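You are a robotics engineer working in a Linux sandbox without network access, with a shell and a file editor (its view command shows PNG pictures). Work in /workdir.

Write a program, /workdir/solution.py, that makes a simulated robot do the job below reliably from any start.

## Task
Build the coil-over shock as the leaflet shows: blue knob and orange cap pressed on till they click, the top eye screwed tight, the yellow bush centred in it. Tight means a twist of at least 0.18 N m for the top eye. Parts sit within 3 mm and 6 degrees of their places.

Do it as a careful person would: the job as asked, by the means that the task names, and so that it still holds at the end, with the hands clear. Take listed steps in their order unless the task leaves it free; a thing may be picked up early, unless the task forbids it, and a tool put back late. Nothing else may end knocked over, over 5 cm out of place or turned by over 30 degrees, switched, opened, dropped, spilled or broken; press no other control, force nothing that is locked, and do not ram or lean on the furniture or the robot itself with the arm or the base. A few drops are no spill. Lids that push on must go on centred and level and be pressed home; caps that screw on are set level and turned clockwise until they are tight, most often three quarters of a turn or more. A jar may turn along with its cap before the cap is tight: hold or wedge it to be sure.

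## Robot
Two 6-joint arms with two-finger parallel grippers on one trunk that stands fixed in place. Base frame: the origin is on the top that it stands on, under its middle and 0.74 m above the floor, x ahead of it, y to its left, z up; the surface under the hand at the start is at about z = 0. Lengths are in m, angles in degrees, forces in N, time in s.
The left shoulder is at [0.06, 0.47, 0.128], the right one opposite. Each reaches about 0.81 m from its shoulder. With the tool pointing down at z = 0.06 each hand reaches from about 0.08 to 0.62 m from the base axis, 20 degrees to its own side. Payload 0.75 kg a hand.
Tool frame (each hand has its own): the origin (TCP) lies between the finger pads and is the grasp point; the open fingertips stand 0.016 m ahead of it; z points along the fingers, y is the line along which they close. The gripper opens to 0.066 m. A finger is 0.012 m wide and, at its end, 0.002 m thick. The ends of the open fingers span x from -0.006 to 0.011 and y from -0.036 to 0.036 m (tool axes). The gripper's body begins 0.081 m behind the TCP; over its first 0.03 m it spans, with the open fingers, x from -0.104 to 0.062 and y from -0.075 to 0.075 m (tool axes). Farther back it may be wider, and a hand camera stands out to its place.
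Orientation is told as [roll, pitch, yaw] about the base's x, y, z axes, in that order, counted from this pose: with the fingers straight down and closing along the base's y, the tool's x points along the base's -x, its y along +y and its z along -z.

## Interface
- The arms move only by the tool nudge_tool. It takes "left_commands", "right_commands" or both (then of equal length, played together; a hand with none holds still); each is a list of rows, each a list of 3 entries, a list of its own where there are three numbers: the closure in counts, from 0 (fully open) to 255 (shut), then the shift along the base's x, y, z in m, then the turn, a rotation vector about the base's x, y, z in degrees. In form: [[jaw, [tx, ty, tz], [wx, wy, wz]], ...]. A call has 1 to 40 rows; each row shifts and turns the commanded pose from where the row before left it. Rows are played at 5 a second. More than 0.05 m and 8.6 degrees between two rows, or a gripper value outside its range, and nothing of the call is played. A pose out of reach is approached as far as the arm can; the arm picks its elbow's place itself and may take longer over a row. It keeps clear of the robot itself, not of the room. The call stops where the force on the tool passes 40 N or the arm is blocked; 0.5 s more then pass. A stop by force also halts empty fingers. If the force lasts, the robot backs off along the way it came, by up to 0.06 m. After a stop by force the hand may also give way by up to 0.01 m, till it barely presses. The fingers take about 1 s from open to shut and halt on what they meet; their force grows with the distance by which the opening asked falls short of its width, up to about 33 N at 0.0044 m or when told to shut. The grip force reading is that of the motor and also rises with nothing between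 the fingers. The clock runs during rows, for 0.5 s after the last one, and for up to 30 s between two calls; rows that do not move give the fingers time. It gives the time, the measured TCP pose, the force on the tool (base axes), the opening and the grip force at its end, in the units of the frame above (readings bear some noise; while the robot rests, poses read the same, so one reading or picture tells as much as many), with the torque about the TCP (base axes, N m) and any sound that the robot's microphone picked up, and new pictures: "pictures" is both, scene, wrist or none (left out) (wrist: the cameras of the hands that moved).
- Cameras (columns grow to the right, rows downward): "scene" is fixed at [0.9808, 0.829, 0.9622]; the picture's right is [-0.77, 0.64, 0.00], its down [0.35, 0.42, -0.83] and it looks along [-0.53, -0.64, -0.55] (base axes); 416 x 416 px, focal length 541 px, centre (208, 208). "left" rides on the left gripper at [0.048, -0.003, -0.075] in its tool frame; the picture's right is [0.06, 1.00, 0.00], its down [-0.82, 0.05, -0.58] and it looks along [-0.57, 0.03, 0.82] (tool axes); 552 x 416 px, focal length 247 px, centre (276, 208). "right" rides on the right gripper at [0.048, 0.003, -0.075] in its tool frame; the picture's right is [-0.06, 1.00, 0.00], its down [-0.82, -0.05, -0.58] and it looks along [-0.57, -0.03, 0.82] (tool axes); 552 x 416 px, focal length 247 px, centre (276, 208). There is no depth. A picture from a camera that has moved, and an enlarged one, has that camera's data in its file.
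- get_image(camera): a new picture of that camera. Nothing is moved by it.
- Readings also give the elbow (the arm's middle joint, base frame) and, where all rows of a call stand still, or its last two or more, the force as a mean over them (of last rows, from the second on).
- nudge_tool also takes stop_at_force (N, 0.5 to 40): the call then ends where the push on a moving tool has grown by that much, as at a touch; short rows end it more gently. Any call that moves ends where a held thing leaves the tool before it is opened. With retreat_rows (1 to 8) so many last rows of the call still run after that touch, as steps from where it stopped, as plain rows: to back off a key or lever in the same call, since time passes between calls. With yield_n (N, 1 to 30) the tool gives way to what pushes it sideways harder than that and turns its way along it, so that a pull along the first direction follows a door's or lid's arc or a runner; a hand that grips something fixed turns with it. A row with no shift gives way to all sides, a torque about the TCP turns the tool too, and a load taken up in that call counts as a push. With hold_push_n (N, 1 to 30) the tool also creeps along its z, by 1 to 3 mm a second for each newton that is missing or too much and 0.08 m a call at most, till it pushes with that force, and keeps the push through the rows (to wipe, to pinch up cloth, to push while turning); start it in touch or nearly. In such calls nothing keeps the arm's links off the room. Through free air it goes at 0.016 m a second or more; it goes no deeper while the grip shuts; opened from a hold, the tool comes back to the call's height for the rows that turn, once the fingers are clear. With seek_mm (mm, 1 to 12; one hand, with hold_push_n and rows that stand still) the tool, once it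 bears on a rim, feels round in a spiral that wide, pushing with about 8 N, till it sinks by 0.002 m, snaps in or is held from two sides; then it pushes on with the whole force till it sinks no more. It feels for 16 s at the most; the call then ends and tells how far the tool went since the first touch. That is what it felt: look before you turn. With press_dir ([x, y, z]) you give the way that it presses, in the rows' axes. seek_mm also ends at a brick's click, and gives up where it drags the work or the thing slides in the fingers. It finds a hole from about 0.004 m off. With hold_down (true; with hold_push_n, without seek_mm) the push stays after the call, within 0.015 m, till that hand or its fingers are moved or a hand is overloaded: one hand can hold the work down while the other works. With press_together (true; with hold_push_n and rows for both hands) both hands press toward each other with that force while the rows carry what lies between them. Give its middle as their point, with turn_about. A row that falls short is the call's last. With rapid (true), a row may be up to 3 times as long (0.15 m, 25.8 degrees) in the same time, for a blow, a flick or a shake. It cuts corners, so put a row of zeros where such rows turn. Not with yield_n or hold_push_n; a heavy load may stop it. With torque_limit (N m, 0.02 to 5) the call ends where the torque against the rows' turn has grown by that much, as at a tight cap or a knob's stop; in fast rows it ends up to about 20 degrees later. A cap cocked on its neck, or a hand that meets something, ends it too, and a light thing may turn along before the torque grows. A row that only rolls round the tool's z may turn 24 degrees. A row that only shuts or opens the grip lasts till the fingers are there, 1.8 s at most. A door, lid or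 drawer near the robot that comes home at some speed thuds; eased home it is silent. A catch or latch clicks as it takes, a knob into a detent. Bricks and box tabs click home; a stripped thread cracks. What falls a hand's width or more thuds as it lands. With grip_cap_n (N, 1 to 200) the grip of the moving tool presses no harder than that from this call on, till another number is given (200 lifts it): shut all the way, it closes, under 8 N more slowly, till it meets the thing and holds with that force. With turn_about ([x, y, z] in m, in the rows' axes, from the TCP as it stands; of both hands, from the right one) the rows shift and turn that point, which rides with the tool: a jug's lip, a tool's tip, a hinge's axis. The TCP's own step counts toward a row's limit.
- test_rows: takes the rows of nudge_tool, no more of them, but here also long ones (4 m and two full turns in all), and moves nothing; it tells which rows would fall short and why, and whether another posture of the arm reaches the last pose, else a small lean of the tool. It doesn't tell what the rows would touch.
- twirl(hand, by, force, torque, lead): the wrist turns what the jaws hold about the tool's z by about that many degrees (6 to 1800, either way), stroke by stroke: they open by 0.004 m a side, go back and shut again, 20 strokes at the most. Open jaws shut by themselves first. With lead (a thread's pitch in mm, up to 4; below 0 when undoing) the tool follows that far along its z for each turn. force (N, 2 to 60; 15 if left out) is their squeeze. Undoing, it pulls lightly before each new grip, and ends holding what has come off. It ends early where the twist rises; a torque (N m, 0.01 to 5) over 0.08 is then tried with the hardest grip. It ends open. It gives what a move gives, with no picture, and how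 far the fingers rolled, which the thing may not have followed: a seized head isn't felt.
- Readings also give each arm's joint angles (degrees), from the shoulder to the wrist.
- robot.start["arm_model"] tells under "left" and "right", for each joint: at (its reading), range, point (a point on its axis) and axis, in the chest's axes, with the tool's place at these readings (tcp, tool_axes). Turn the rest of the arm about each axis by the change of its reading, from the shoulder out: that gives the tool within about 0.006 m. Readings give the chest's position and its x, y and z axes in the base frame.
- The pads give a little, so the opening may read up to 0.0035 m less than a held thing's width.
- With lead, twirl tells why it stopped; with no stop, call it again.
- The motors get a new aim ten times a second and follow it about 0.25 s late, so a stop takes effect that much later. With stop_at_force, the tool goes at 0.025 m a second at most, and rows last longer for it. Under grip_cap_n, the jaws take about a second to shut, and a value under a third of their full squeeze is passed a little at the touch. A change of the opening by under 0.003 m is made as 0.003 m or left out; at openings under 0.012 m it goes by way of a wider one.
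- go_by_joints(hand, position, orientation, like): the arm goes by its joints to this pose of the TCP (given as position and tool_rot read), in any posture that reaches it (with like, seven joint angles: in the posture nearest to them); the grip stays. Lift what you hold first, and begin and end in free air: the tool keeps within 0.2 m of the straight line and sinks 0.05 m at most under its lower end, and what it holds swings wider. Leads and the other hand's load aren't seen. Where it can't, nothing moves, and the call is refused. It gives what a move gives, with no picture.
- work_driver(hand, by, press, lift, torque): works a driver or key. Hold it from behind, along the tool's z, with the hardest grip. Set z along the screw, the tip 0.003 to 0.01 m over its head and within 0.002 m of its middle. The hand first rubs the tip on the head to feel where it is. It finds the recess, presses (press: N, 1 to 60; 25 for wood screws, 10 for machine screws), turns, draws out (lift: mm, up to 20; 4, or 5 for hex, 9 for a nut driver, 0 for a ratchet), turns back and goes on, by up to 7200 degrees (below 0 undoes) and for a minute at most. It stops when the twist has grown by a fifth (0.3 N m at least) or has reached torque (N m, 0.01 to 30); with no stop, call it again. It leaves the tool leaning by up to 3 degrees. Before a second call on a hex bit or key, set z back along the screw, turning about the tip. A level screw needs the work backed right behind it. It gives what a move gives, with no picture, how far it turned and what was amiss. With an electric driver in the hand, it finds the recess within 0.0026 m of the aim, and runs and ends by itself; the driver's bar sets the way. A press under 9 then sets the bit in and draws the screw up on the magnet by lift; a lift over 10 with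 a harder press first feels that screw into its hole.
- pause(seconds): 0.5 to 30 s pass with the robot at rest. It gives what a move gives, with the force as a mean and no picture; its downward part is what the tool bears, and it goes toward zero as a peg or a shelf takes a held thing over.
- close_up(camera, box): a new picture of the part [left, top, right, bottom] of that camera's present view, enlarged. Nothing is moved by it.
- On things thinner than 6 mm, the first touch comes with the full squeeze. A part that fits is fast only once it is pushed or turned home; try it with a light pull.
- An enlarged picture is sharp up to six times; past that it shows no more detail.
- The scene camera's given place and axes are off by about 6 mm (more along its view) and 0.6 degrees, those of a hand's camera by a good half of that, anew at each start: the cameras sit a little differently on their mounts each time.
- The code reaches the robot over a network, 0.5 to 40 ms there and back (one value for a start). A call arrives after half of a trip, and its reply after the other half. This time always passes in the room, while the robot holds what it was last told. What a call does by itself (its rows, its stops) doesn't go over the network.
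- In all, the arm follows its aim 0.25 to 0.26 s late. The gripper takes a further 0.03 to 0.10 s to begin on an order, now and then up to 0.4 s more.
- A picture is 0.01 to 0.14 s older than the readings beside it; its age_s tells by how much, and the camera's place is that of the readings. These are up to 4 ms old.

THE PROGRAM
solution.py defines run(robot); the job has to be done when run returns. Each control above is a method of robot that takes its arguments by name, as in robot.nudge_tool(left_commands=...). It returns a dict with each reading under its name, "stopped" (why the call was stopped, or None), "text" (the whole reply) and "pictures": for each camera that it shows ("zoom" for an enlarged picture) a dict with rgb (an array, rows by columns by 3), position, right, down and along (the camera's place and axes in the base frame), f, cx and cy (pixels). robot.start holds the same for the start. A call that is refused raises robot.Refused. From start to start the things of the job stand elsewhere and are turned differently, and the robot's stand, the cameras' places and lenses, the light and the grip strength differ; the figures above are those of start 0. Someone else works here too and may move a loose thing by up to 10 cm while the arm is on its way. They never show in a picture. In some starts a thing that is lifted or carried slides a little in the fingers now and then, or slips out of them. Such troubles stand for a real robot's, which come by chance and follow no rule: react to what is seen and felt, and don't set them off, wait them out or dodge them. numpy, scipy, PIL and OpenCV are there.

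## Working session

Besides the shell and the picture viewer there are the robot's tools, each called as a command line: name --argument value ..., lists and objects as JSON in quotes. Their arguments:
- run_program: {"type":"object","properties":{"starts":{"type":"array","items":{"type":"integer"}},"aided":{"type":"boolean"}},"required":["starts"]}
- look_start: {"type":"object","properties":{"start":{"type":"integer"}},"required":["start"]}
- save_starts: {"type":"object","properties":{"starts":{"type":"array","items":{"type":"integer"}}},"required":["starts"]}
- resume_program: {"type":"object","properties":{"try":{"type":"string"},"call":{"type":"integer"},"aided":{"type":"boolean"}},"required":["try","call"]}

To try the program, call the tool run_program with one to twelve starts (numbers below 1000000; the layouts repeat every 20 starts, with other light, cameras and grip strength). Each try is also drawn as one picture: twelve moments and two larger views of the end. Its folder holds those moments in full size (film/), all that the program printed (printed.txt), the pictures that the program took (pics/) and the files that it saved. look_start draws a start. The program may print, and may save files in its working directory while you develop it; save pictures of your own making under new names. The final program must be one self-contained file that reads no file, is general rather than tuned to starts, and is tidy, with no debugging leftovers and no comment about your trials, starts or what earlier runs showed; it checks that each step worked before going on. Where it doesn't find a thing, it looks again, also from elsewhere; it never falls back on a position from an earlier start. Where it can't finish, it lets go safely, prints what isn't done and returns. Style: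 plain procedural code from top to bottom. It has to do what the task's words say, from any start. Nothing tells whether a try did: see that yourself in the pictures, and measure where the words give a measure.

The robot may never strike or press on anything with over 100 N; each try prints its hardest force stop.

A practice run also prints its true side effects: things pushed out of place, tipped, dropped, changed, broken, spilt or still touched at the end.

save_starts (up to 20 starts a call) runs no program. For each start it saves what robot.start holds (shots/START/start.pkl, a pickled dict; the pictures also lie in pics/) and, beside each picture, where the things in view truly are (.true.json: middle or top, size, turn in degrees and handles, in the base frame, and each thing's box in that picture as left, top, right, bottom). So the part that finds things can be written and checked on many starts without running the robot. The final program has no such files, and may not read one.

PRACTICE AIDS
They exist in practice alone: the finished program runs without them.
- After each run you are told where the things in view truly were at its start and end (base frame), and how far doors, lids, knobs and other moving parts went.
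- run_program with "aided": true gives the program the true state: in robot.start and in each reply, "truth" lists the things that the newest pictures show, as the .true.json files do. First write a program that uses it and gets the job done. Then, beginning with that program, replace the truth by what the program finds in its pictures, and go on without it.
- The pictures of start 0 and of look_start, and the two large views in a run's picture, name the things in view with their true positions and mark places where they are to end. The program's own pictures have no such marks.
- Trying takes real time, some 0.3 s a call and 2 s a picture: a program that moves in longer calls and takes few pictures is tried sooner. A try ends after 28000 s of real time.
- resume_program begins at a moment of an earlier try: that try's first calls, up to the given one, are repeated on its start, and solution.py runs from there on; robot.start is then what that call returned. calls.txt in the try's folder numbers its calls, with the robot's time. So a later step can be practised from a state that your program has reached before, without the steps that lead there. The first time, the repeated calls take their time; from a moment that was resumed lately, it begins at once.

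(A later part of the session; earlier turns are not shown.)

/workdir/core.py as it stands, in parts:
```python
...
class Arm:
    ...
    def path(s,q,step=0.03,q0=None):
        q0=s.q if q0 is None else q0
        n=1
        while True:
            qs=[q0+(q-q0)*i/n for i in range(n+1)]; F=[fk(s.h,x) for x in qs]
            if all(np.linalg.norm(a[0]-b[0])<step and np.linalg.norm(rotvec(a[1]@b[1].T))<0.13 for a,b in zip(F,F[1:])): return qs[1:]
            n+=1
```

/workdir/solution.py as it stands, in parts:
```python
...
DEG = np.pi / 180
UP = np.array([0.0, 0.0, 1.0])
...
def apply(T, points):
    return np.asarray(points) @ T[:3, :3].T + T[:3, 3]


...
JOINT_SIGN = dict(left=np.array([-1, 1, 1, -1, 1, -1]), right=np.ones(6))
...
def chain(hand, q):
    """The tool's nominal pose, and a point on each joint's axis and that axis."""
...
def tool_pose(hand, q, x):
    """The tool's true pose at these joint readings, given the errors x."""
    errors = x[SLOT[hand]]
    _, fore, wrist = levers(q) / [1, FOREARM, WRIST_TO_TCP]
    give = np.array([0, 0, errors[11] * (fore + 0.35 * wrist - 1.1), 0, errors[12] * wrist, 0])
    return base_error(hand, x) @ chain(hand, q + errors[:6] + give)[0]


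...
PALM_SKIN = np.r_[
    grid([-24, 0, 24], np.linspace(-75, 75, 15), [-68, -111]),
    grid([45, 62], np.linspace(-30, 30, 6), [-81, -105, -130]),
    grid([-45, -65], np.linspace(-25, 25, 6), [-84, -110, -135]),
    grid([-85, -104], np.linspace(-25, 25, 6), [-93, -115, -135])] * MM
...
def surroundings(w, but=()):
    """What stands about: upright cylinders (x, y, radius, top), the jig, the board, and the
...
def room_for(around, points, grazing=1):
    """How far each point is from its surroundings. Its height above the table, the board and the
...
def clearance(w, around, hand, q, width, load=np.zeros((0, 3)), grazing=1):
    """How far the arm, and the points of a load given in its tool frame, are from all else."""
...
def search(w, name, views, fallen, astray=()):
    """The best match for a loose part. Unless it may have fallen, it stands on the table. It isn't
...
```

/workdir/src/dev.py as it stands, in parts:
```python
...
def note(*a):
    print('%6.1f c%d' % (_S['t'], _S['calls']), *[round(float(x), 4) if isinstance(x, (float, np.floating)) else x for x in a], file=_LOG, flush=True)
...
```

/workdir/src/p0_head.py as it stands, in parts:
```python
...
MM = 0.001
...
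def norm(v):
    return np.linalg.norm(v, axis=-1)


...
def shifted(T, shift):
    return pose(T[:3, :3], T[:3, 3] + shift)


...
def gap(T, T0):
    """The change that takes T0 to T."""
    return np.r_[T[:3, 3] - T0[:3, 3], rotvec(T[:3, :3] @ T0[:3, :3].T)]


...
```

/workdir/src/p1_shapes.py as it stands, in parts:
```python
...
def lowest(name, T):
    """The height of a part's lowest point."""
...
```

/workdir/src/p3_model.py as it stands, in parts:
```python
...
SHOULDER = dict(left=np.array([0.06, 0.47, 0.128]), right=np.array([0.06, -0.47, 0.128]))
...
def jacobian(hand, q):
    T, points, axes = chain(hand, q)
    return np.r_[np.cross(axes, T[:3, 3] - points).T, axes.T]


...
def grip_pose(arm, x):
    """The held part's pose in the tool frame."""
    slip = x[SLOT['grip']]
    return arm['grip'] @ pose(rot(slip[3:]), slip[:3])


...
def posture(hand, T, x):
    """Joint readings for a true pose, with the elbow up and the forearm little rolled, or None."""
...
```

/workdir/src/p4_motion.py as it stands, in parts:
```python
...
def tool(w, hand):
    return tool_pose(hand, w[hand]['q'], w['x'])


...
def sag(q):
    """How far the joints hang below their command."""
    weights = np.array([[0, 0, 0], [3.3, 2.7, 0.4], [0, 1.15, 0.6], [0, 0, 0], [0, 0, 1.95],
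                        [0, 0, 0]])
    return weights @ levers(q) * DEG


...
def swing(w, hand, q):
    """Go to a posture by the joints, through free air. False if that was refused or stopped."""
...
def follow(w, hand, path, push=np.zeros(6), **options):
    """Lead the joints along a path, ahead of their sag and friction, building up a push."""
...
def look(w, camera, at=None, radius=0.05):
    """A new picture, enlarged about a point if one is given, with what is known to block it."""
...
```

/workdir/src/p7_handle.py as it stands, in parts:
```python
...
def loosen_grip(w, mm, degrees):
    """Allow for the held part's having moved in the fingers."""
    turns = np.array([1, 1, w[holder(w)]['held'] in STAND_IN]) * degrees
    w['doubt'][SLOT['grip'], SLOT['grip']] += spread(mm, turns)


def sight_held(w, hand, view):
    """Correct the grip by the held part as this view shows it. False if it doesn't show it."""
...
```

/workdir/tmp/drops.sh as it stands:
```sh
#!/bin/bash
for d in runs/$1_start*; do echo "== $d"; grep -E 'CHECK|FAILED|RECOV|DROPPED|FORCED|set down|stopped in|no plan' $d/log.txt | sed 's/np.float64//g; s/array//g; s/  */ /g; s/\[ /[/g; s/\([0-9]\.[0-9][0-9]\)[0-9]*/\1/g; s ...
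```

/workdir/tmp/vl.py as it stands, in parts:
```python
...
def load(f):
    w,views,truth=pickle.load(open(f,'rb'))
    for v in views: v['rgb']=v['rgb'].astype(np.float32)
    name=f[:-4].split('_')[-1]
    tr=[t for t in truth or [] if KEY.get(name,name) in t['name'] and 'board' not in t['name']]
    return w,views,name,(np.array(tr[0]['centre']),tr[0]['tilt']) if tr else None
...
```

run_program --starts '[90,91,92,93,94,95,96,97,98,99]'

```text
start 90: the program ran to its end; ended at 784 s after 594 calls; force stops 0; side effects: none; picture: runs/045_start90/film.png
truly, at the start (base frame, m): preload ring middle [0.255, -0.313, 0.006], turned 120.0 degrees; thrust seat middle [0.072, 0.159, 0.027], turned 93.0 degrees; helper spring middle [0.141, -0.196, 0.014], turned 124.0 degrees; spring coupler middle [0.233, 0.272, 0.009], turned 73.0 degrees; travel packer middle [0.148, 0.163, 0.025], turned 93.0 degrees; bump cone middle [0.192, -0.404, 0.015], turned 76.0 degrees; main spring middle [0.053, -0.286, 0.051], turned 54.0 degrees; top perch middle [0.283, -0.181, 0.007], turned 87.0 degrees; eye bush middle [0.132, 0.262, 0.032], turned 93.0 degrees; body cap middle [0.237, 0.025, 0.006], turned 117.0 degrees; top eye middle [0.052, 0.258, 0.046], turned 93.0 degrees; adjuster knob middle [0.141, -0.297, 0.008], turned 75.0 degrees
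truly, at the end (base frame, m): preload ring middle [0.13, -0.09, 0.088], turned -48.0 degrees; thrust seat middle [0.13, -0.09, 0.098], turned -163.0 degrees; helper spring middle [0.131, -0.09, 0.112], turned 12.0 degrees; spring coupler middle [0.13, -0.09, 0.13], turned -179.0 degrees; bump cone middle [0.13, -0.09, 0.197], turned -81.0 degrees; main spring middle [0.13, -0.091, 0.185], turned 110.0 degrees; top perch middle [0.13, -0.09, 0.237], turned 110.0 degrees; eye bush middle [0.13, -0.09, 0.274], turned 141.0 degrees; body cap middle [0.13, -0.09, 0.171], turned 102.0 degrees; top eye middle [0.13, -0.09, 0.267], turned 140.0 degrees; adjuster knob middle [0.13, -0.005, 0.13], turned -4.0 degrees
The shock is built.

start 91: the program ran to its end; ended at 861 s after 636 calls; force stops 0; side effects: none; picture: runs/045_start91/film.png
truly, at the start (base frame, m): preload ring middle [0.029, 0.271, 0.006], turned -119.0 degrees; thrust seat middle [0.264, -0.255, 0.027], turned -72.0 degrees; helper spring middle [0.18, 0.141, 0.014], turned -81.0 degrees; spring coupler middle [0.022, -0.32, 0.009], turned -85.0 degrees; travel packer middle [0.192, -0.279, 0.025], turned -72.0 degrees; bump cone middle [0.041, 0.192, 0.015], turned -121.0 degrees; main spring middle [0.287, 0.143, 0.051], turned -81.0 degrees; top perch middle [0.272, 0.239, 0.007], turned -69.0 degrees; eye bush middle [0.234, -0.37, 0.032], turned -72.0 degrees; body cap middle [0.018, -0.171, 0.006], turned -107.0 degrees; top eye middle [0.31, -0.345, 0.046], turned -72.0 degrees; adjuster knob middle [0.146, 0.199, 0.008], turned -84.0 degrees; spring board middle [0.251, -0.312, 0.014], turned -72.0 degrees; leaflet middle [0.485, -0.046, 0.133], turned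 -90.0 degrees
truly, at the end (base frame, m): preload ring middle [0.17, -0.01, 0.088], turned 175.0 degrees; thrust seat middle [0.17, -0.01, 0.098], turned 100.0 degrees; helper spring middle [0.169, -0.01, 0.112], turned -96.0 degrees; spring coupler middle [0.17, -0.01, 0.13], turned 128.0 degrees; travel packer middle [0.17, -0.01, 0.18], turned 86.0 degrees; bump cone middle [0.17, -0.01, 0.197], turned 36.0 degrees; main spring middle [0.17, -0.01, 0.185], turned -103.0 degrees; top perch middle [0.17, -0.01, 0.237], turned -113.0 degrees; eye bush middle [0.17, -0.009, 0.274], turned -26.0 degrees; body cap middle [0.17, -0.01, 0.171], turned 3.0 degrees; top eye middle [0.17, -0.01, 0.267], turned -25.0 degrees; adjuster knob middle [0.17, -0.095, 0.13], turned -89.0 degrees; spring board middle [0.25, -0.312, 0.014], turned -72.0 degrees
The shock is built.

start 92: the program ran to its end; ended at 927 s after 712 calls; force stops 0; side effects: none; picture: runs/045_start92/film.png
truly, at the start (base frame, m): preload ring middle [0.072, 0.275, 0.006], turned -105.0 degrees; thrust seat middle [0.295, -0.229, 0.027], turned -88.0 degrees; helper spring middle [0.266, 0.096, 0.014], turned -120.0 degrees; spring coupler middle [0.058, -0.335, 0.009], turned -66.0 degrees; travel packer middle [0.219, -0.232, 0.025], turned -88.0 degrees; bump cone middle [0.224, 0.295, 0.015], turned -87.0 degrees; main spring middle [0.279, 0.207, 0.051], turned -96.0 degrees; top perch middle [0.125, 0.158, 0.007], turned -96.0 degrees; eye bush middle [0.233, -0.331, 0.032], turned -88.0 degrees; body cap middle [0.078, -0.255, 0.006], turned -127.0 degrees; top eye middle [0.313, -0.328, 0.046], turned -88.0 degrees; adjuster knob middle [0.158, 0.066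, 0.008], turned -92.0 degrees; spring board middle [0.266, -0.28, 0.014], turned -88.0 degrees; leaflet middle [0.503, -0.007, 0.133], turned -94.0 degrees
truly, at the end (base frame, m): preload ring middle [0.17, -0.01, 0.088], turned 136.0 degrees; thrust seat middle [0.17, -0.01, 0.098], turned 98.0 degrees; helper spring middle [0.17, -0.011, 0.112], turned 171.0 degrees; spring coupler middle [0.17, -0.01, 0.13], turned -108.0 degrees; travel packer middle [0.17, -0.01, 0.18], turned -67.0 degrees; bump cone middle [0.17, -0.01, 0.197], turned 123.0 degrees; main spring middle [0.17, -0.011, 0.185], turned -116.0 degrees; top perch middle [0.17, -0.01, 0.237], turned -93.0 degrees; eye bush middle [0.17, -0.01, 0.274], turned 66.0 degrees; body cap middle [0.17, -0.01, 0.171], turned 20.0 degrees; top eye middle [0.17, -0.01, 0.267], turned 66.0 degrees; adjuster knob middle [0.17, -0.095, 0.13], turned -20.0 degrees; spring board middle [0.266, -0.28, 0.014], turned -88.0 degrees
The shock is built.

start 93: the program ran to its end; ended at 883 s after 659 calls; force stops 0; side effects: none; picture: runs/045_start93/film.png
truly, at the start (base frame, m): preload ring middle [0.004, 0.305, 0.006], turned -82.0 degrees; thrust seat middle [0.238, -0.229, 0.027], turned -117.0 degrees; helper spring middle [0.107, 0.158, 0.014], turned -84.0 degrees; spring coupler middle [0.017, -0.331, 0.009], turned -105.0 degrees; travel packer middle [0.171, -0.195, 0.025], turned -117.0 degrees; bump cone middle [0.208, 0.346, 0.015], turned -93.0 degrees; main spring middle [0.198, 0.212, 0.051], turned -89.0 degrees; top perch middle [0.093, 0.242, 0.007], turned -94.0 degrees; eye bush middle [0.135, -0.289, 0.032], turned -117.0 degrees; body cap middle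 [0.003, -0.096, 0.006], turned -116.0 degrees; top eye middle [0.206, -0.325, 0.046], turned -117.0 degrees; adjuster knob middle [-0.032, 0.21, 0.008], turned -118.0 degrees; spring board middle [0.189, -0.26, 0.014], turned -117.0 degrees; leaflet middle [0.442, -0.043, 0.133], turned -85.0 degrees
truly, at the end (base frame, m): preload ring middle [0.12, 0.04, 0.088], turned 60.0 degrees; thrust seat middle [0.12, 0.04, 0.098], turned 32.0 degrees; helper spring middle [0.119, 0.04, 0.112], turned -178.0 degrees; spring coupler middle [0.12, 0.04, 0.13], turned 124.0 degrees; bump cone middle [0.12, 0.04, 0.197], turned -3.0 degrees; main spring middle [0.121, 0.04, 0.185], turned -110.0 degrees; top perch middle [0.12, 0.04, 0.237], turned -120.0 degrees; eye bush middle [0.12, 0.041, 0.274], turned -19.0 degrees; body cap middle [0.12, 0.04, 0.171], turned -133.0 degrees; top eye middle [0.12, 0.04, 0.267], turned 162.0 degrees; adjuster knob middle [0.12, -0.045, 0.13], turned 168.0 degrees; spring board middle [0.189, -0.26, 0.014], turned -117.0 degrees
The shock is built.

start 94: the program ran to its end; ended at 833 s after 611 calls; force stops 1, the hardest at 40 N; side effects: none; picture: runs/045_start94/film.png
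truly, at the start (base frame, m): preload ring middle [0.319, -0.246, 0.006], turned 81.0 degrees; thrust seat middle [0.018, 0.132, 0.027], turned 97.0 degrees; helper spring middle [0.17, -0.237, 0.014], turned 95.0 degrees; spring coupler middle [0.24, 0.246, 0.009], turned 111.0 degrees; travel packer middle [0.093, 0.141, 0.025], turned 97.0 degrees; bump cone middle [0.181, -0.41, 0.015], turned 109.0 degrees; main spring middle [0.023, -0.204, 0.051], turned 66.0 degrees; top perch middle [0.14, -0.328, 0.007], turned 57.0 degrees; eye bush middle [0.07, 0.239, 0.032], turned 97.0 degrees; body cap middle [0.28, 0.097, 0.006], turned 66.0 degrees; top eye middle [-0.01, 0.229, 0.046], turned 97.0 degrees; adjuster knob middle [0.229, -0.203, 0.008], turned 113.0 degrees; spring board middle [0.041, 0.185, 0.014], turned 97.0 degrees
truly, at the end (base frame, m): preload ring middle [0.13, -0.09, 0.088], turned 117.0 degrees; thrust seat middle [0.13, -0.09, 0.098], turned -161.0 degrees; helper spring middle [0.13, -0.091, 0.112], turned -21.0 degrees; spring coupler middle [0.13, -0.09, 0.13], turned 174.0 degrees; travel packer middle [0.13, -0.09, 0.18], turned 98.0 degrees; bump cone middle [0.13, -0.09, 0.197], turned 167.0 degrees; main spring middle [0.13, -0.09, 0.185], turned 55.0 degrees; top perch middle [0.13, -0.09, 0.237], turned -133.0 degrees; eye bush middle [0.13, -0.09, 0.274], turned 72.0 degrees; body cap middle [0.13, -0.09, 0.171], turned 38.0 degrees; top eye middle [0.13, -0.09, 0.267], turned 72.0 degrees; adjuster knob middle [0.13, -0.005, 0.13], turned 110.0 degrees
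The shock is built.

start 95: the program ran to its end; ended at 937 s after 705 calls; force stops 0; side effects: none; picture: runs/045_start95/film.png
truly, at the start (base frame, m): preload ring middle [0.047, 0.227, 0.006], turned -86.0 degrees; thrust seat middle [0.24, -0.263, 0.027], turned -74.0 degrees; helper spring middle [0.224, 0.101, 0.014], turned -85.0 degrees; spring coupler middle [0.036, -0.323, 0.009], turned -58.0 degrees; travel packer middle [0.167, -0.284, 0.025], turned -74.0 degrees; bump cone middle [0.121, 0.327, 0.015], turned -100.0 degrees; main spring middle [0.228, 0.263, 0.051], turned -92.0 degrees; top perch middle [0.145, 0.225, 0.007], turned -63.0 degrees; eye bush middle [0.205, -0.377, 0.032], turned -74.0 degrees; body cap middle [0.073, -0.186, 0.006], turned -76.0 degrees; top eye middle [0.282, -0.354, 0.046], turned -74.0 degrees; adjuster knob middle [0.125, 0.129, 0.008], turned -124.0 degrees; leaflet middle [0.411, 0.064, 0.133], turned -85.0 degrees; spring board middle [0.225, -0.319, 0.014], turned -74.0 degrees
truly, at the end (base frame, m): preload ring middle [0.17, -0.01, 0.088], turned 165.0 degrees; thrust seat middle [0.17, -0.01, 0.098], turned 98.0 degrees; helper spring middle [0.17, -0.01, 0.112], turned 50.0 degrees; spring coupler middle [0.17, -0.011, 0.13], turned -158.0 degrees; bump cone middle [0.17, -0.01, 0.197], turned 139.0 degrees; main spring middle [0.17, -0.01, 0.185], turned -119.0 degrees; top perch middle [0.17, -0.01, 0.237], turned -73.0 degrees; eye bush middle [0.17, -0.009, 0.274], turned -24.0 degrees; top eye middle [0.17, -0.01, 0.267], turned -23.0 degrees; adjuster knob middle [0.17, -0.095, 0.13], turned -123.0 degrees; spring board middle [0.225, -0.319, 0.014],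 turned -74.0 degrees
The shock is built.

start 96: the program ran to its end; ended at 868 s after 671 calls; force stops 0; side effects: none; picture: runs/045_start96/film.png
truly, at the start (base frame, m): preload ring middle [0.204, -0.348, 0.006], turned 83.0 degrees; thrust seat middle [0.016, 0.187, 0.027], turned 98.0 degrees; helper spring middle [0.224, -0.179, 0.014], turned 95.0 degrees; spring coupler middle [0.313, 0.197, 0.009], turned 101.0 degrees; travel packer middle [0.091, 0.198, 0.025], turned 98.0 degrees; bump cone middle [0.088, -0.344, 0.015], turned 97.0 degrees; main spring middle [0.061, -0.242, 0.051], turned 104.0 degrees; top perch middle [0.163, -0.267, 0.007], turned 79.0 degrees; eye bush middle [0.067, 0.295, 0.032], turned 98.0 degrees; body cap middle [0.307, 0.107, 0.006], turned 77.0 degrees; top eye middle [-0.013, 0.284, 0.046], turned 98.0 degrees; adjuster knob middle [0.309, -0.174, 0.008], turned 68.0 degrees
truly, at the end (base frame, m): preload ring middle [0.13, -0.09, 0.088], turned -104.0 degrees; thrust seat middle [0.13, -0.09, 0.098], turned -36.0 degrees; helper spring middle [0.129, -0.089, 0.112], turned -2.0 degrees; spring coupler middle [0.13, -0.09, 0.13], turned 63.0 degrees; travel packer middle [0.13, -0.09, 0.18], turned 99.0 degrees; bump cone middle [0.13, -0.09, 0.197], turned 121.0 degrees; main spring middle [0.131, -0.089, 0.185], turned 98.0 degrees; top perch middle [0.13, -0.09, 0.237], turned 137.0 degrees; eye bush middle [0.13, -0.09, 0.274], turned 176.0 degrees; body cap middle [0.13, -0.09, 0.171], turned 50.0 degrees; top eye middle [0.13, -0.09, 0.267], turned 176.0 degrees; adjuster knob middle [0.13, -0.005, 0.13], turned 56.0 degrees
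The shock is built.

start 97: the program ran to its end; ended at 873 s after 641 calls; force stops 0; side effects: none; picture: runs/045_start97/film.png
truly, at the start (base frame, m): preload ring middle [0.295, -0.327, 0.006], turned 116.0 degrees; thrust seat middle [0.006, 0.163, 0.027], turned 91.0 degrees; helper spring middle [0.184, -0.213, 0.014], turned 99.0 degrees; spring coupler middle [0.233, 0.247, 0.009], turned 97.0 degrees; travel packer middle [0.082, 0.165, 0.025], turned 91.0 degrees; bump cone middle [0.24, -0.403, 0.015], turned 105.0 degrees; main spring middle [0.017, -0.327, 0.051], turned 65.0 degrees; top perch middle [0.136, -0.329, 0.007], turned 72.0 degrees; eye bush middle [0.069, 0.264, 0.032], turned 91.0 degrees; body cap middle [0.331, 0.056, 0.006], turned 97.0 degrees; top eye middle [-0.011, 0.263, 0.046], turned 91.0 degrees; adjuster knob middle [0.222, -0.117, 0.008], turned 105.0 degrees
truly, at the end (base frame, m): preload ring middle [0.13, -0.09, 0.088], turned 60.0 degrees; thrust seat middle [0.13, -0.09, 0.098], turned -139.0 degrees; helper spring middle [0.13, -0.089, 0.112], turned -19.0 degrees; spring coupler middle [0.13, -0.09, 0.13], turned -155.0 degrees; travel packer middle [0.13, -0.09, 0.18], turned 96.0 degrees; bump cone middle [0.13, -0.09, 0.197], turned 42.0 degrees; main spring middle [0.13, -0.09, 0.185], turned 177.0 degrees; top perch middle [0.13, -0.09, 0.237], turned -63.0 degrees; eye bush middle [0.13, -0.091, 0.274], turned -3.0 degrees; body cap middle [0.13, -0.09, 0.171], turned 71.0 degrees; top eye middle [0.13, -0.09, 0.267], turned -3.0 degrees; adjuster knob middle [0.13, -0.005, 0.13], turned 147.0 degrees
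The shock is built.

start 98: the program ran to its end; ended at 857 s after 655 calls; force stops 0; side effects: none; picture: runs/045_start98/film.png
truly, at the start (base frame, m): preload ring middle [0.033, 0.303, 0.006], turned -90.0 degrees; thrust seat middle [0.291, -0.2, 0.027], turned -94.0 degrees; helper spring middle [0.114, 0.188, 0.014], turned -93.0 degrees; spring coupler middle [0.106, -0.335, 0.009], turned -107.0 degrees; travel packer middle [0.215, -0.195, 0.025], turned -94.0 degrees; bump cone middle [0.267, 0.348, 0.015], turned -80.0 degrees; main spring middle [0.232, 0.19, 0.051], turned -121.0 degrees; top perch middle [0.186, 0.3, 0.007], turned -87.0 degrees; eye bush middle [0.219, -0.295, 0.032], turned -94.0 degrees; body cap middle [0.073, -0.181, 0.006], turned -103.0 degrees; top eye middle [0.299, -0.301, 0.046], turned -94.0 degrees; adjuster knob middle [0.057, 0.086, 0.008], turned -97.0 degrees; leaflet middle [0.491, -0.051, 0.133], turned -91.0 degrees; spring board middle [0.257, -0.248, 0.014], turned -94.0 degrees
truly, at the end (base frame, m): preload ring middle [0.17, 0.04, 0.088], turned -176.0 degrees; thrust seat middle [0.17, 0.04, 0.098], turned 71.0 degrees; helper spring middle [0.171, 0.04, 0.112], turned -179.0 degrees; spring coupler middle [0.17, 0.04, 0.13], turned 40.0 degrees; travel packer middle [0.17, 0.04, 0.18], turned -81.0 degrees; bump cone middle [0.17, 0.04, 0.197], turned 94.0 degrees; main spring middle [0.17, 0.039, 0.185], turned -142.0 degrees; top perch middle [0.17, 0.04, 0.237], turned -174.0 degrees; eye bush middle [0.17, 0.039, 0.274], turned 4.0 degrees; body cap middle [0.17, 0.04, 0.171], turned -114.0 degrees; top eye middle [0.17, 0.04, 0.267], turned 5.0 degrees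; adjuster knob middle [0.17, -0.045, 0.13], turned -141.0 degrees; spring board middle [0.258, -0.248, 0.014], turned -94.0 degrees
The shock is built.

start 99: the program ran to its end; ended at 954 s after 705 calls; force stops 0; side effects: none; picture: runs/045_start99/film.png
truly, at the start (base frame, m): preload ring middle [0.14, 0.188, 0.006], turned -127.0 degrees; thrust seat middle [0.268, -0.251, 0.027], turned -89.0 degrees; helper spring middle [0.275, 0.007, 0.014], turned -101.0 degrees; spring coupler middle [0.032, -0.316, 0.009], turned -99.0 degrees; travel packer middle [0.192, -0.252, 0.025], turned -89.0 degrees; bump cone middle [0.063, 0.308, 0.015], turned -76.0 degrees; main spring middle [0.296, 0.098, 0.051], turned -120.0 degrees; top perch middle [0.23, 0.24, 0.007], turned -100.0 degrees; eye bush middle [0.205, -0.352, 0.032], turned -89.0 degrees; body cap middle [0.05, -0.188, 0.006], turned -55.0 degrees; top eye middle [0.285, -0.35, 0.046], turned -89.0 degrees; adjuster knob middle [0.144, 0.069, 0.008], turned -97.0 degrees; spring board middle [0.239, -0.301, 0.014], turned -89.0 degrees; leaflet middle [0.489, -0.021, 0.133], turned -98.0 degrees
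truly, at the end (base frame, m): preload ring middle [0.17, -0.01, 0.088], turned -16.0 degrees; thrust seat middle [0.17, -0.01, 0.098], turned 85.0 degrees; helper spring middle [0.17, -0.01, 0.112], turned 142.0 degrees; spring coupler middle [0.17, -0.01, 0.13], turned 124.0 degrees; bump cone middle [0.17, -0.01, 0.197], turned 71.0 degrees; main spring middle [0.171, -0.01, 0.185], turned -138.0 degrees; top perch middle [0.17, -0.01, 0.237], turned -121.0 degrees; eye bush middle [0.17, -0.01, 0.274], turned 155.0 degrees; body cap middle [0.17, -0.01, 0.171], turned 65.0 degrees; top eye middle [0.17, -0.01, 0.267], turned 156.0 degrees; adjuster knob middle [0.17, -0.095, 0.13], turned -91.0 degrees; spring board middle [0.239, -0.3, 0.014], turned -89.0 degrees
The shock is built.
```

```bash
cd /workdir; cp solution.py old/final_045.py; rm -rf old/src_045; cp -r src old/src_045; for s in 90 91 92 93 94 95 96 97 98 99; do echo "== $s $(grep -vE '^[0-9]+ [0-9.]+ s [a-z_]+$' runs/045_start$s/calls.txt | cut -c1-140 | head -6)"; done; ls runs/045_start94; ls runs/045_start94/pics | wc -l; ls runs/045_start94/pics | head -4
```

```text
== 90 
== 91 
== 92 
== 93 
== 94 
== 95 
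== 96 
== 97 
== 98 
== 99 
calls.txt
film
film.png
pics
printed.txt
solution.py
328
000_left.json
000_left.png
000_right.json
000_right.png
```

View /workdir/runs/045_start94/film.png

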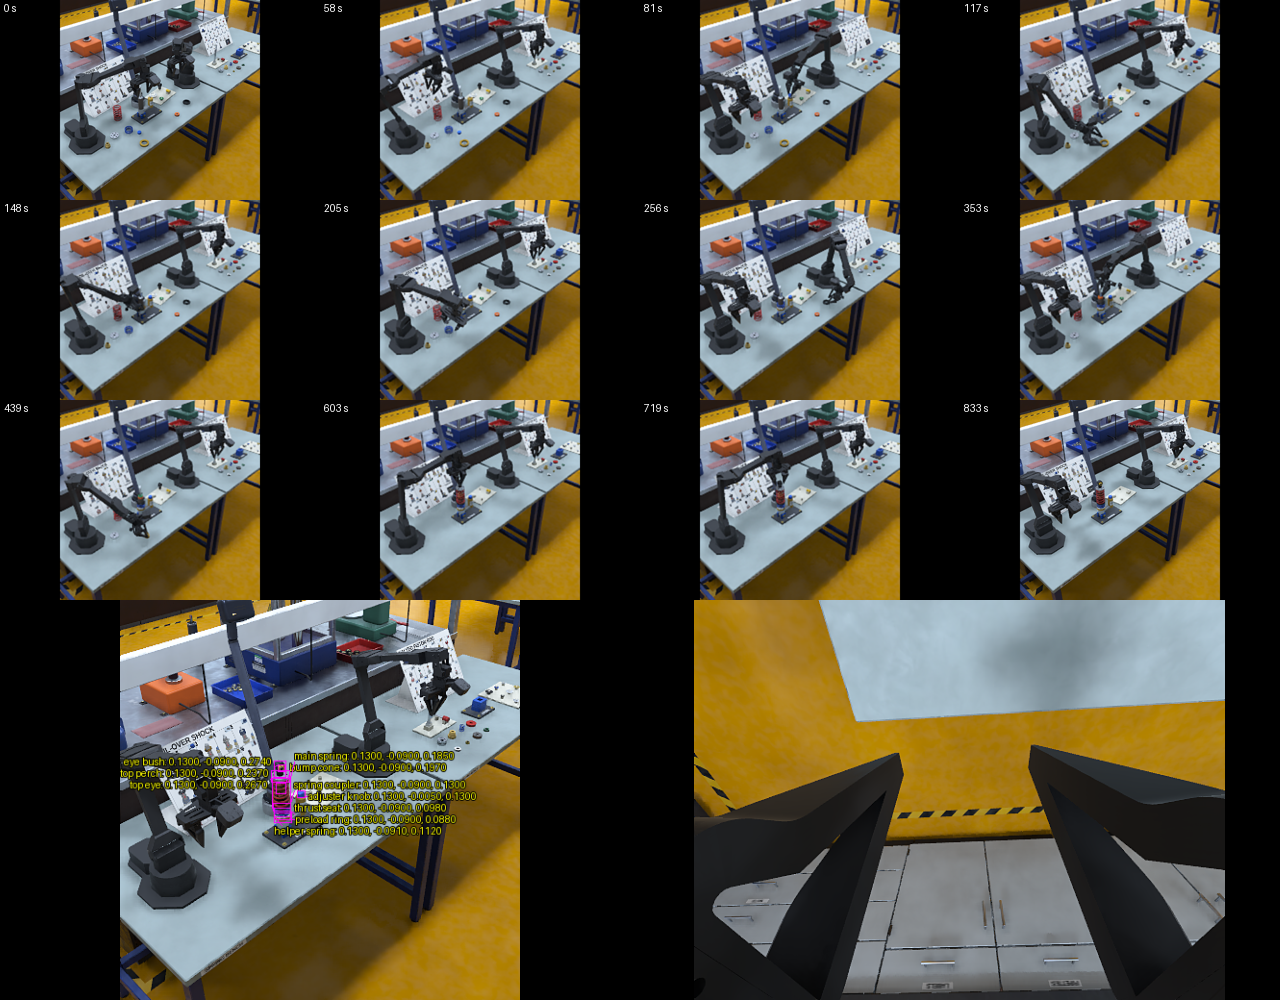

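```bash
cd /workdir; ls mode.txt resume.txt 2>&1 | head -2; python3 build.py
```

```text
ls: cannot access 'mode.txt': No such file or directory
ls: cannot access 'resume.txt': No such file or directory
2375 lines; long: 
```

resume_program --try "045_start94" --call 0

```text
refused: call: 1 to 611 in that try
```

```bash
cd /workdir; head -3 runs/045_start94/calls.txt; awk '{if($4=="nudge_tool"){if(!n)s=$1" "$2; n++} else {if(n>=8)print "from call",s,"s:",n,"nudges"; n=0}}' runs/045_start94/calls.txt | head -20; grep -n "pressed" runs/043_start8[0-9]/log.txt | sed 's/  */ /g' | awk -F'[][]' '{split($(NF-1),a," "); if(a[3]>30) print $0}' | cut -c1-140 | head
```

```text
1 0.8 s go_by_joints
2 2.2 s go_by_joints
3 3.6 s go_by_joints
from call 67 95.1 s: 10 nudges
from call 268 322.7 s: 9 nudges
from call 282 346.0 s: 10 nudges
from call 495 584.8 s: 58 nudges
from call 565 779.3 s: 8 nudges
from call 582 798.0 s: 8 nudges
```

resume_program --try "045_start94" --call 1

```text
start 94: the program ran to its end; ended at 841 s after 623 calls; force stops 1, the hardest at 52 N; side effects: none; picture: runs/046_start94/film.png
truly, at the start (base frame, m): preload ring middle [0.319, -0.246, 0.006], turned 81.0 degrees; thrust seat middle [0.018, 0.132, 0.027], turned 97.0 degrees; helper spring middle [0.17, -0.237, 0.014], turned 95.0 degrees; spring coupler middle [0.24, 0.246, 0.009], turned 111.0 degrees; travel packer middle [0.093, 0.141, 0.025], turned 97.0 degrees; bump cone middle [0.181, -0.41, 0.015], turned 109.0 degrees; main spring middle [0.023, -0.204, 0.051], turned 66.0 degrees; top perch middle [0.14, -0.328, 0.007], turned 57.0 degrees; eye bush middle [0.07, 0.239, 0.032], turned 97.0 degrees; body cap middle [0.28, 0.097, 0.006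], turned 66.0 degrees; top eye middle [-0.01, 0.229, 0.046], turned 97.0 degrees; adjuster knob middle [0.229, -0.203, 0.008], turned 113.0 degrees; spring board middle [0.041, 0.185, 0.014], turned 97.0 degrees
truly, at the end (base frame, m): preload ring middle [0.13, -0.09, 0.088], turned 117.0 degrees; thrust seat middle [0.13, -0.09, 0.098], turned -150.0 degrees; helper spring middle [0.129, -0.091, 0.112], turned -11.0 degrees; spring coupler middle [0.13, -0.09, 0.13], turned -62.0 degrees; travel packer middle [0.13, -0.09, 0.18], turned 98.0 degrees; bump cone middle [0.13, -0.09, 0.197], turned 132.0 degrees; main spring middle [0.13, -0.091, 0.185], turned 42.0 degrees; top perch middle [0.13, -0.09, 0.237], turned -144.0 degrees; eye bush middle [0.128, -0.09, 0.274], turned 73.0 degrees; body cap middle [0.13, -0.09, 0.171], turned 39.0 degrees; top eye middle [0.13, -0.09, 0.267], turned 73.0 degrees; adjuster knob middle [0.13, -0.005, 0.13], turned 117.0 degrees
The shock is built.
```

```bash
cd /workdir; grep -E "REPLY|found again|set down|WIGGLE" runs/046_start94/log.txt | sed 's/  */ /g' | cut -c1-230; n=$(grep -n "REPLY.*force" runs/046_start94/log.txt | head -1 | cut -d: -f1); sed -n "$((n-16)),$((n+8))p" runs/046_start94/log.txt | sed 's/np.float64//g; s/  */ /g' | cut -c1-170; awk '/STEP onbush/{f=1} f' runs/046_start94/log.txt | sed 's/  */ /g'| cut -c1-150 | tail -n 14
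```

```text
 72.8 c46 REPLY go_by_joints stopped (left hand): the force on the tool passed its limit at 52 N (the readings are from after the stop); the commanded pose is now the measured one
 104.2 c78 REPLY nudge_tool heard: snap
 348.4 c288 REPLY nudge_tool heard: snap
 409.5 c343 set down cone [ 0.31 -0.21 0. ] 0.6178
 744.3 c539 REPLY nudge_tool stopped in row 14 (right hand): the torque grew by the amount asked; the commanded pose is now the measured one
 793.7 c585 WIGGLE
 [ 0. , 0. , 0. , 1. ]])}
 56.0 c32 route 0 [12, 20, 30] 2
 56.0 c32 travel right [ 0.3 -0.47 0.32] (2, array([ -0.53, -19.86, 92.5 , 0.27, 106.24, -2.67]))
 59.0 c34 route 0 [12, 20, 30] 2
 59.0 c34 travel left [ 0.23 -0.18 0.06] (2, array([-73.11, 53.96, 39.64, -9.95, 57.89, 20.57]))
 62.0 c37 see#46 left knob OK sc0.84 rk1.59 su1.1 n104 [ 1.3 0.38 1.78 -0.04 -0.05 0.04]
 63.5 c38 settle 1 [-0.98 0.49 -1.54 0.28 0.14 -0.01] [ 0.02 -0.06 0.01 0. -0.06 0. ]
 63.5 c39 see#47 left knob OK sc0.79 rk1.54 su0.2 n121 [ 0.14 0.77 0.49 0.02 -0.02 0.01]
 65.7 c41 settle 2 [-0.9 0.02 -0.91 0.24 0.11 0.02] [ 0.07 -0.38 0.52 0. -0.31 0. ]
 66.7 c42 settle 1 [-0.02 0.09 -0.35 0.22 0.06 -0.02] [ 0.06 -0.58 0.8 0. -0.49 0. ]
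 68.6 c43 gripped knob 0.023 [ 0.11 -0.33 0.34 -0.21 -0.22 0.05]
 70.6 c45 see#48 left held knob OK sc0.73 rk1.40 su3.7 n114 [ 0.21 -2.71 -0.98 -1.13 -0.16 -0. ]
 70.6 c45 ======== STEP heldknob
 70.6 c45 descent knob 0.1235 [((-0.2572294481522053), (4.85222896453608), (0.1235), 0)]
 70.6 c45 route 300 [15, 30, 200] 3
 70.6 c45 travel left [ 0.13 -0. 0.18] (2, array([-81.54, 5.31, 97.83, -0.31, 47.56, 1.15]))
 72.8 c46 REPLY go_by_joints stopped (left hand): the force on the tool passed its limit at 52 N (the readings are from after the stop); the commanded pose is now the mea
 72.8 c46 route 150 [12, 20, 30] 3
 72.8 c46 travel left [ 0.13 -0. 0.18] (4, array([-81.54, 5.31, 97.83, -0.31, 47.56, 1.15]))
 79.1 c52 see#49 left held knob OK sc0.72 rk1.21 su8.2 n133 [ 0.19 -2.16 7.75 -14.81 -1.35 -0.03]
 79.1 c52 see#50 left jig OK sc0.81 rk1.30 su2.1 n409 [ 0.83 -0.26 -0.82 0.17 -0.01 -0.09]
 79.1 c52 see#51 scene jig OK sc0.65 rk1.09 su0.4 n756 [ 0.91 -0.76 0.82 -0.03 -0.03 0.05]
 79.1 c52 see#52 scene held knob OK sc0.76 rk1.35 su1.5 n53 [-0.03 0.74 0.78 0.57 0.33 -0.03]
 79.1 c52 observed [ 0.93 2.02 165.91] [-1.15 14.89]
 79.1 c52 descent knob 0.1243 [((0.18807862755213856), (5.202701350026877), (0.12952514135287435), 0)]
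 819.8 c606 measured bush [-2.71 0.68]
 819.8 c606 push plans [(np.float64(0.4), 'left'), (np.float64(0.49), 'left'), (np.float64(0.64), 'left'), (np.float64(0.56), 'right'), (np.float64(0.
 822.0 c607 route 0 [12, 20, 30] 4
 822.0 c607 travel left [ 0.18 -0.09 0.27] (4, array([-57.84, 35.64, 69.95, 82.72, -83.39, 20.04]))
 827.3 c612 see#282 left jig NO
 827.3 c612 see#283 left eye OK sc0.63 rk1.21 su3.8 n35 [ 0.89 -1.61 0.43 -0.07 -0.07 0.02]
 827.3 c612 eye at 243.7362 -18.9614
 829.5 c614 settle 2 [ 0.28 -0.57 -0.12 0.06 0.47 0.16] [ 0.03 -0.04 0.04 0. 0.03 0. ]
 831.5 c615 pushed 0 0.0993 1.8824 [ 7.3 -10.4 -1.1]
 833.8 c619 see#284 scene mounted bush OK sc0.87 rk1.51 su0.0 n69 [ 0.26 -0.17 -0.03 1.36 -1.26 -0.13]
 833.8 c619 see#285 left mounted bush OK sc0.83 rk1.41 su0.5 n38 [ 0.61 -0.27 -0.49 2.81 1.35 1.61]
 833.8 c619 measured bush [0.17 1.07]
 833.8 c619 route 0 [12, 20, 30] 2
 833.8 c619 travel left [0.3 0.47 0.32] (4, array([ -0.41, -19.89, 92.65, 0.48, 107.28, 0.1 ]))
```

```bash
cd /workdir; grep -E "^c4[5-7] " runs/046_start94/raw.txt | sed 's/right_[a-z_ ]*: [^|]*|//g' | cut -c1-700; cat > tmp/t27.py <<'EOF'
import sys,pickle; sys.path.insert(0,'/workdir')
from solution import *
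import solution,re
w,_=pickle.load(open('/workdir/runs/046_start94/state_heldknob_45.pkl','rb'))
raw=[l for l in open('/workdir/runs/046_start94/raw.txt') if l.startswith('c46 ')][0]
q1=np.delete(np.array(eval(re.search(r'left_joint angles: (\[[^\]]*\])',raw).group(1))),2)*JOINT_SIGN['left']*DEG
q0=w['left']['q']; print(q0/DEG,q1/DEG,w['x'][44:47])
around=surroundings(w)
for u in np.linspace(0,1.3,14):
    q=q0+u*(q1-q0); T=tool_pose('left',q,w['x']); pts=chain('left',q)[1]; elbow,wrist=pts[2],pts[3]
    links=np.r_[np.linspace(elbow,wrist,30),np.linspace(wrist,apply(T,-0.12*UP),10)]
    r=room_for(around,links); p=room_for(around,apply(T,PALM_SKIN))
    print('%.1f'%u,(T[:3,3]*1e3).round(),'wrist',(wrist*1e3).round(),'links %.0f @%d'%(r.min()*1e3,r.argmin()),'palm %.0f'%(p.min()*1e3),(PALM_SKIN[p.argmin()]*1e3).round(),'all %.0f'%(1e3*clearance(w,around,'left',q,0.023)))
EOF
python3 tmp/t27.py
```

```text
c45 get_image taken
c46 go_by_joints time_s: 72.8 | left_position: [0.2469, -0.1592, 0.0619] | left_tool_rot: [-2.0, -22.5, -86.8] | left_ft_force: [-4.2, 12.9, -0.5] | left_ft_torque: [-0.1, -0.07, 0.04] | left_width: 0.023 | left_gripper_force: 32.8 | left_joint angles: [71.1, 57.2, 0.0, 31.7, 8.4, 70.2, -17.6] | left_elbow: [0.1521, 0.201, 0.2409] |         chest position: [0.0, 0.0001, 0.1279] | chest axes: [[1.0, 0.0001, 0.0], [-0.0001, 1.0, 0.0], [0.0, 0.0, 1.0]] | stops so far: 1, the hardest at 52 N | stopped (left hand): the force on the tool passed its limit at 52 N (the readings are from after the stop); the commanded pose is now the measured one
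c47 go_by_joints time_s: 74.7 | left_position: [0.266, -0.0703, 0.1313] | left_tool_rot: [-0.9, -23.0, -75.8] | left_ft_force: [4.8, -13.9, 0.6] | left_ft_torque: [0.08, 0.09, 0.0] | left_width: 0.023 | left_gripper_force: 32.9 | left_joint angles: [67.7, 30.6, 0.0, 67.2, 4.8, 59.6, -10.0] | left_elbow: [0.1371, 0.281, 0.3559] |         chest position: [0.0, 0.0, 0.1279] | chest axes: [[1.0, 0.0, 0.0], [0.0, 1.0, 0.0], [0.0, 0.0, 1.0]] | stops so far: 1, the hardest at 52 N
[-73.57  64.38  20.42  -8.8   66.04  18.79] [-71.1  57.2  31.7  -8.4  70.2  17.6] [ 0.13 -0.09  1.57]
0.0 [ 227. -203.   55.] wrist [ 228. -101.  231.] links 78 @25 palm 27 [  24.  -75. -111.] all 25
0.1 [ 229. -199.   55.] wrist [231. -99. 232.] links 80 @25 palm 27 [  24.  -75. -111.] all 27
0.2 [ 230. -195.   55.] wrist [233. -98. 234.] links 83 @25 palm 26 [  24.  -75. -111.] all 26
0.3 [ 232. -191.   55.] wrist [235. -96. 235.] links 85 @25 palm 26 [  24.  -75. -111.] all 26
0.4 [ 234. -187.   56.] wrist [237. -95. 237.] links 88 @25 palm 25 [  24.  -75. -111.] all 25
0.5 [ 236. -183.   56.] wrist [239. -93. 239.] links 90 @25 palm 25 [  24.  -75. -111.] all 25
0.6 [ 238. -178.   56.] wrist [241. -91. 240.] links 92 @25 palm 25 [  24.  -75. -111.] all 25
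0.7 [ 239. -174.   57.] wrist [243. -89. 242.] links 95 @26 palm 26 [  24.  -75. -111.] all 26
0.8 [ 241. -169.   57.] wrist [245. -87. 243.] links 97 @26 palm 26 [  24.  -75. -111.] all 26
0.9 [ 242. -165.   57.] wrist [247. -85. 244.] links 99 @38 palm 27 [  24.  -75. -111.] all 27
1.0 [ 244. -160.   58.] wrist [249. -83. 246.] links 101 @38 palm 27 [  24.  -75. -111.] all 27
1.1 [ 245. -156.   58.] wrist [251. -81. 247.] links 102 @38 palm 28 [  24.  -75. -111.] all 28
1.2 [ 247. -151.   59.] wrist [253. -79. 249.] links 103 @38 palm 30 [  24.  -75. -111.] all 30
1.3 [ 248. -146.   59.] wrist [255. -77. 250.] links 104 @39 palm 31 [  24.  -75. -111.] all 31
```

```bash
cd /workdir; python3 - <<'EOF'
import cv2,glob
f=sorted(glob.glob('/workdir/runs/046_start94/see/04[89]*'))
cv2.imwrite('/workdir/tmp/v.png',cv2.hconcat([cv2.imread(x)[100:560,180:650] for x in f]))
EOF
sed -n '44,48p' runs/046_start94/calls.txt; sed -n '42,47p' runs/045_start94/calls.txt; cat > tmp/r94.py <<'EOF'
q0=w['left']['q'].copy(); q1=np.array([-67.7,30.6,67.2,-4.8,59.6,10.0])*DEG
note('sag mm',(jacobian('left',q0)@sag(q0))[:3]*1e3, sag(q0)/DEG, (jacobian('left',q1)@sag(q1))[:3]*1e3)
for up in (9,6,4,2.5,1.5,0):
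    d=np.array([0,-up,0,0,0,0])*DEG
    follow(w,'left',list(np.linspace(w['left']['q'],q0+d,12)[1:]))
    note('start',up,tool(w,'left')[:3,3]*1e3,w['left']['force'])
    note('swing',swing(w,'left',q1+d),tool(w,'left')[:3,3]*1e3)
    loosen_grip(w,1,2); sight_held(w,'left',look(w,'left'))
    follow(w,'left',list(np.linspace(w['left']['q'],q1+d+[0,-0.1,0,0,0,0],4)[1:]))
    follow(w,'left',list(np.linspace(w['left']['q'],q0+d+[0,-0.1,0,0,0,0],14)[1:]))
EOF
echo "/workdir/runs/046_start94/state_heldknob_45.pkl /workdir/tmp/r94.py" > resume.txt
```

```text
44 68.6 s nudge_tool
45 70.6 s nudge_tool
46 70.6 s get_image
47 72.8 s go_by_joints
48 74.7 s go_by_joints
42 68.5 s nudge_tool
43 69.5 s nudge_tool
44 71.4 s nudge_tool
45 73.4 s nudge_tool
46 73.4 s get_image
47 75.7 s go_by_joints
```

View /workdir/tmp/v.png

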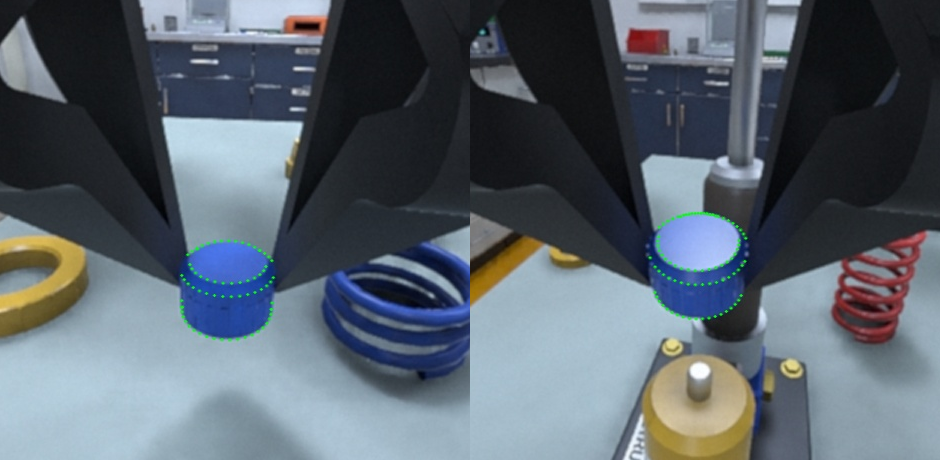

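resume_program --try "046_start94" --call 46

```text
start 94: the program ran to its end; ended at 127 s after 30 calls; force stops 0; side effects: co knob is still touched; picture: runs/047_start94/film.png
truly, at the start (base frame, m): preload ring middle [0.319, -0.246, 0.006], turned 81.0 degrees; thrust seat middle [0.018, 0.132, 0.027], turned 97.0 degrees; helper spring middle [0.17, -0.237, 0.014], turned 95.0 degrees; spring coupler middle [0.24, 0.246, 0.009], turned 111.0 degrees; travel packer middle [0.093, 0.141, 0.025], turned 97.0 degrees; bump cone middle [0.181, -0.41, 0.015], turned 109.0 degrees; main spring middle [0.023, -0.204, 0.051], turned 66.0 degrees; top perch middle [0.14, -0.328, 0.007], turned 57.0 degrees; eye bush middle [0.07, 0.239, 0.032], turned 97.0 degrees; body cap middle [0.28, 0.097, 0.006], turned 66.0 degrees; top eye middle [-0.01, 0.229, 0.046], turned 97.0 degrees; adjuster knob middle [0.229, -0.203, 0.008], turned 113.0 degrees; spring board middle [0.041, 0.185, 0.014], turned 97.0 degrees
truly, at the end (base frame, m): preload ring middle [0.319, -0.246, 0.006], turned 81.0 degrees; thrust seat middle [0.018, 0.132, 0.027], turned 97.0 degrees; helper spring middle [0.17, -0.237, 0.014], turned 95.0 degrees; spring coupler middle [0.24, 0.246, 0.009], turned 111.0 degrees; travel packer middle [0.093, 0.141, 0.025], turned 97.0 degrees; bump cone middle [0.181, -0.41, 0.015], turned 109.0 degrees; main spring middle [0.023, -0.204, 0.051], turned 66.0 degrees; top perch middle [0.14, -0.328, 0.007], turned 57.0 degrees; eye bush middle [0.07, 0.239, 0.032], turned 97.0 degrees; body cap middle [0.28, 0.097, 0.006], turned 66.0 degrees; top eye middle [-0.01, 0.229, 0.046], turned 97.0 degrees; adjuster knob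 middle [0.23, -0.207, 0.11], turned 112.0 degrees; leaflet middle [-0.203, -0.105, 0.133], turned 93.0 degrees; spring board middle [0.041, 0.185, 0.014], turned 97.0 degrees
```

```bash
cd /workdir; sed 's/  */ /g' runs/047_start94/log.txt | cut -c1-170
```

```text
 70.6 c45 sag mm [ -1.11 3.63 -25.14] [0. 1.82 0.4 0. 0.19 0. ] [ -0.75 1.77 -17.95]
 73.6 c46 start 9 [ 227.2 -205.85 171.48] [ 2.6 -8.1 0.6]
 75.2 c47 swing True [259.63 -69.39 208.87]
 75.2 c48 see#49 left held knob OK sc0.78 rk1.45 su0.3 n116 [ 0.21 -0.31 -0.25 -0.72 -0.68 0.01]
 83.0 c51 start 6 [ 226.95 -207.48 123.44] [-3.1 10.2 -0.8]
 84.8 c52 swing True [261.27 -72.5 178.43]
 84.8 c53 see#50 left held knob OK sc0.76 rk1.46 su0.1 n117 [ 0.14 -0.22 -0.32 0.09 0. -0. ]
 92.7 c56 start 4 [ 227.56 -207.06 98.35] [-4. 11.1 -1.6]
 94.4 c57 swing True [262.7 -73.51 158.83]
 94.4 c58 see#51 left held knob OK sc0.76 rk1.46 su0.2 n115 [ 0.03 -0.31 -0.25 0.38 0.24 0.01]
 102.2 c61 start 2.5 [ 226.85 -205.57 87.14] [-4.9 13.7 -1.5]
 103.8 c62 swing True [262.69 -74.64 142.79]
 103.8 c63 see#52 left held knob OK sc0.78 rk1.46 su0.2 n117 [ 0.14 0.32 -0.24 -0.28 -0.11 0. ]
 111.6 c66 start 1.5 [ 226.95 -204.07 70.43] [ 1. -3.9 3.6]
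 113.2 c67 swing True [261.94 -74.45 132.59]
 113.2 c68 see#53 left held knob OK sc0.76 rk1.44 su0.0 n116 [-0.03 -0.2 0.02 0.2 0.05 -0. ]
 121.0 c71 start 0 [ 227.16 -202.61 56.53] [-3.7 15.3 -0.5]
 122.6 c72 swing True [262.82 -74.46 117.28]
 122.6 c73 see#54 left held knob OK sc0.73 rk1.42 su0.2 n115 [-0.34 -0.1 -0.11 -0.29 0.3 0.05]
```

```bash
cd /workdir; cat > tmp/r94.py <<'EOF'
T0=tool(w,'left'); q0=w['left']['q'].copy()
def foot(q): return lowest('knob',tool_pose('left',q,w['x'])@grip_pose(w['left'],w['x']))*1e3
def at(q,h):
    q=q.copy()
    for _ in range(3): q[1]+=(foot(q)-h)/1e3/norm((tool_pose('left',q,w['x'])[:3,3]-SHOULDER['left'])[:2])
    return q
q1=posture('left',shifted(T0,[0.05,0.14,0]),w['x']); q2=posture('left',shifted(T0,[0.09,0.28,0]),w['x'])
for a,b in ((q1,q2),(q0,q1)):
  for h in (44,38,32,26,20,14):
    A,B=at(a,h),at(b,h)
    follow(w,'left',list(np.linspace(w['left']['q'],at(w['left']['q'],70),4)[1:]))
    follow(w,'left',list(np.linspace(w['left']['q'],at(a,70),12)[1:]))
    follow(w,'left',list(np.linspace(w['left']['q'],at(a,h-6),8)[1:])); follow(w,'left',list(np.linspace(w['left']['q'],A,4)[1:]))
    S=w['left']['q'].copy(); g=grip_pose(w['left'],w['x'])
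    note('start',h,'path',np.array([foot(q) for q in np.linspace(S,B,6)]).round(),'sag',(jacobian('left',S)@sag(S))[2]*1e3)
    ok=swing(w,'left',B); note('swing',ok,foot(w['left']['q']))
    loosen_grip(w,1,2); sight_held(w,'left',look(w,'left'))
    if not ok or norm(gap(grip_pose(w['left'],w['x']),g)[:3])>1.5*MM: break
EOF
echo
```

```text
(no output)
```

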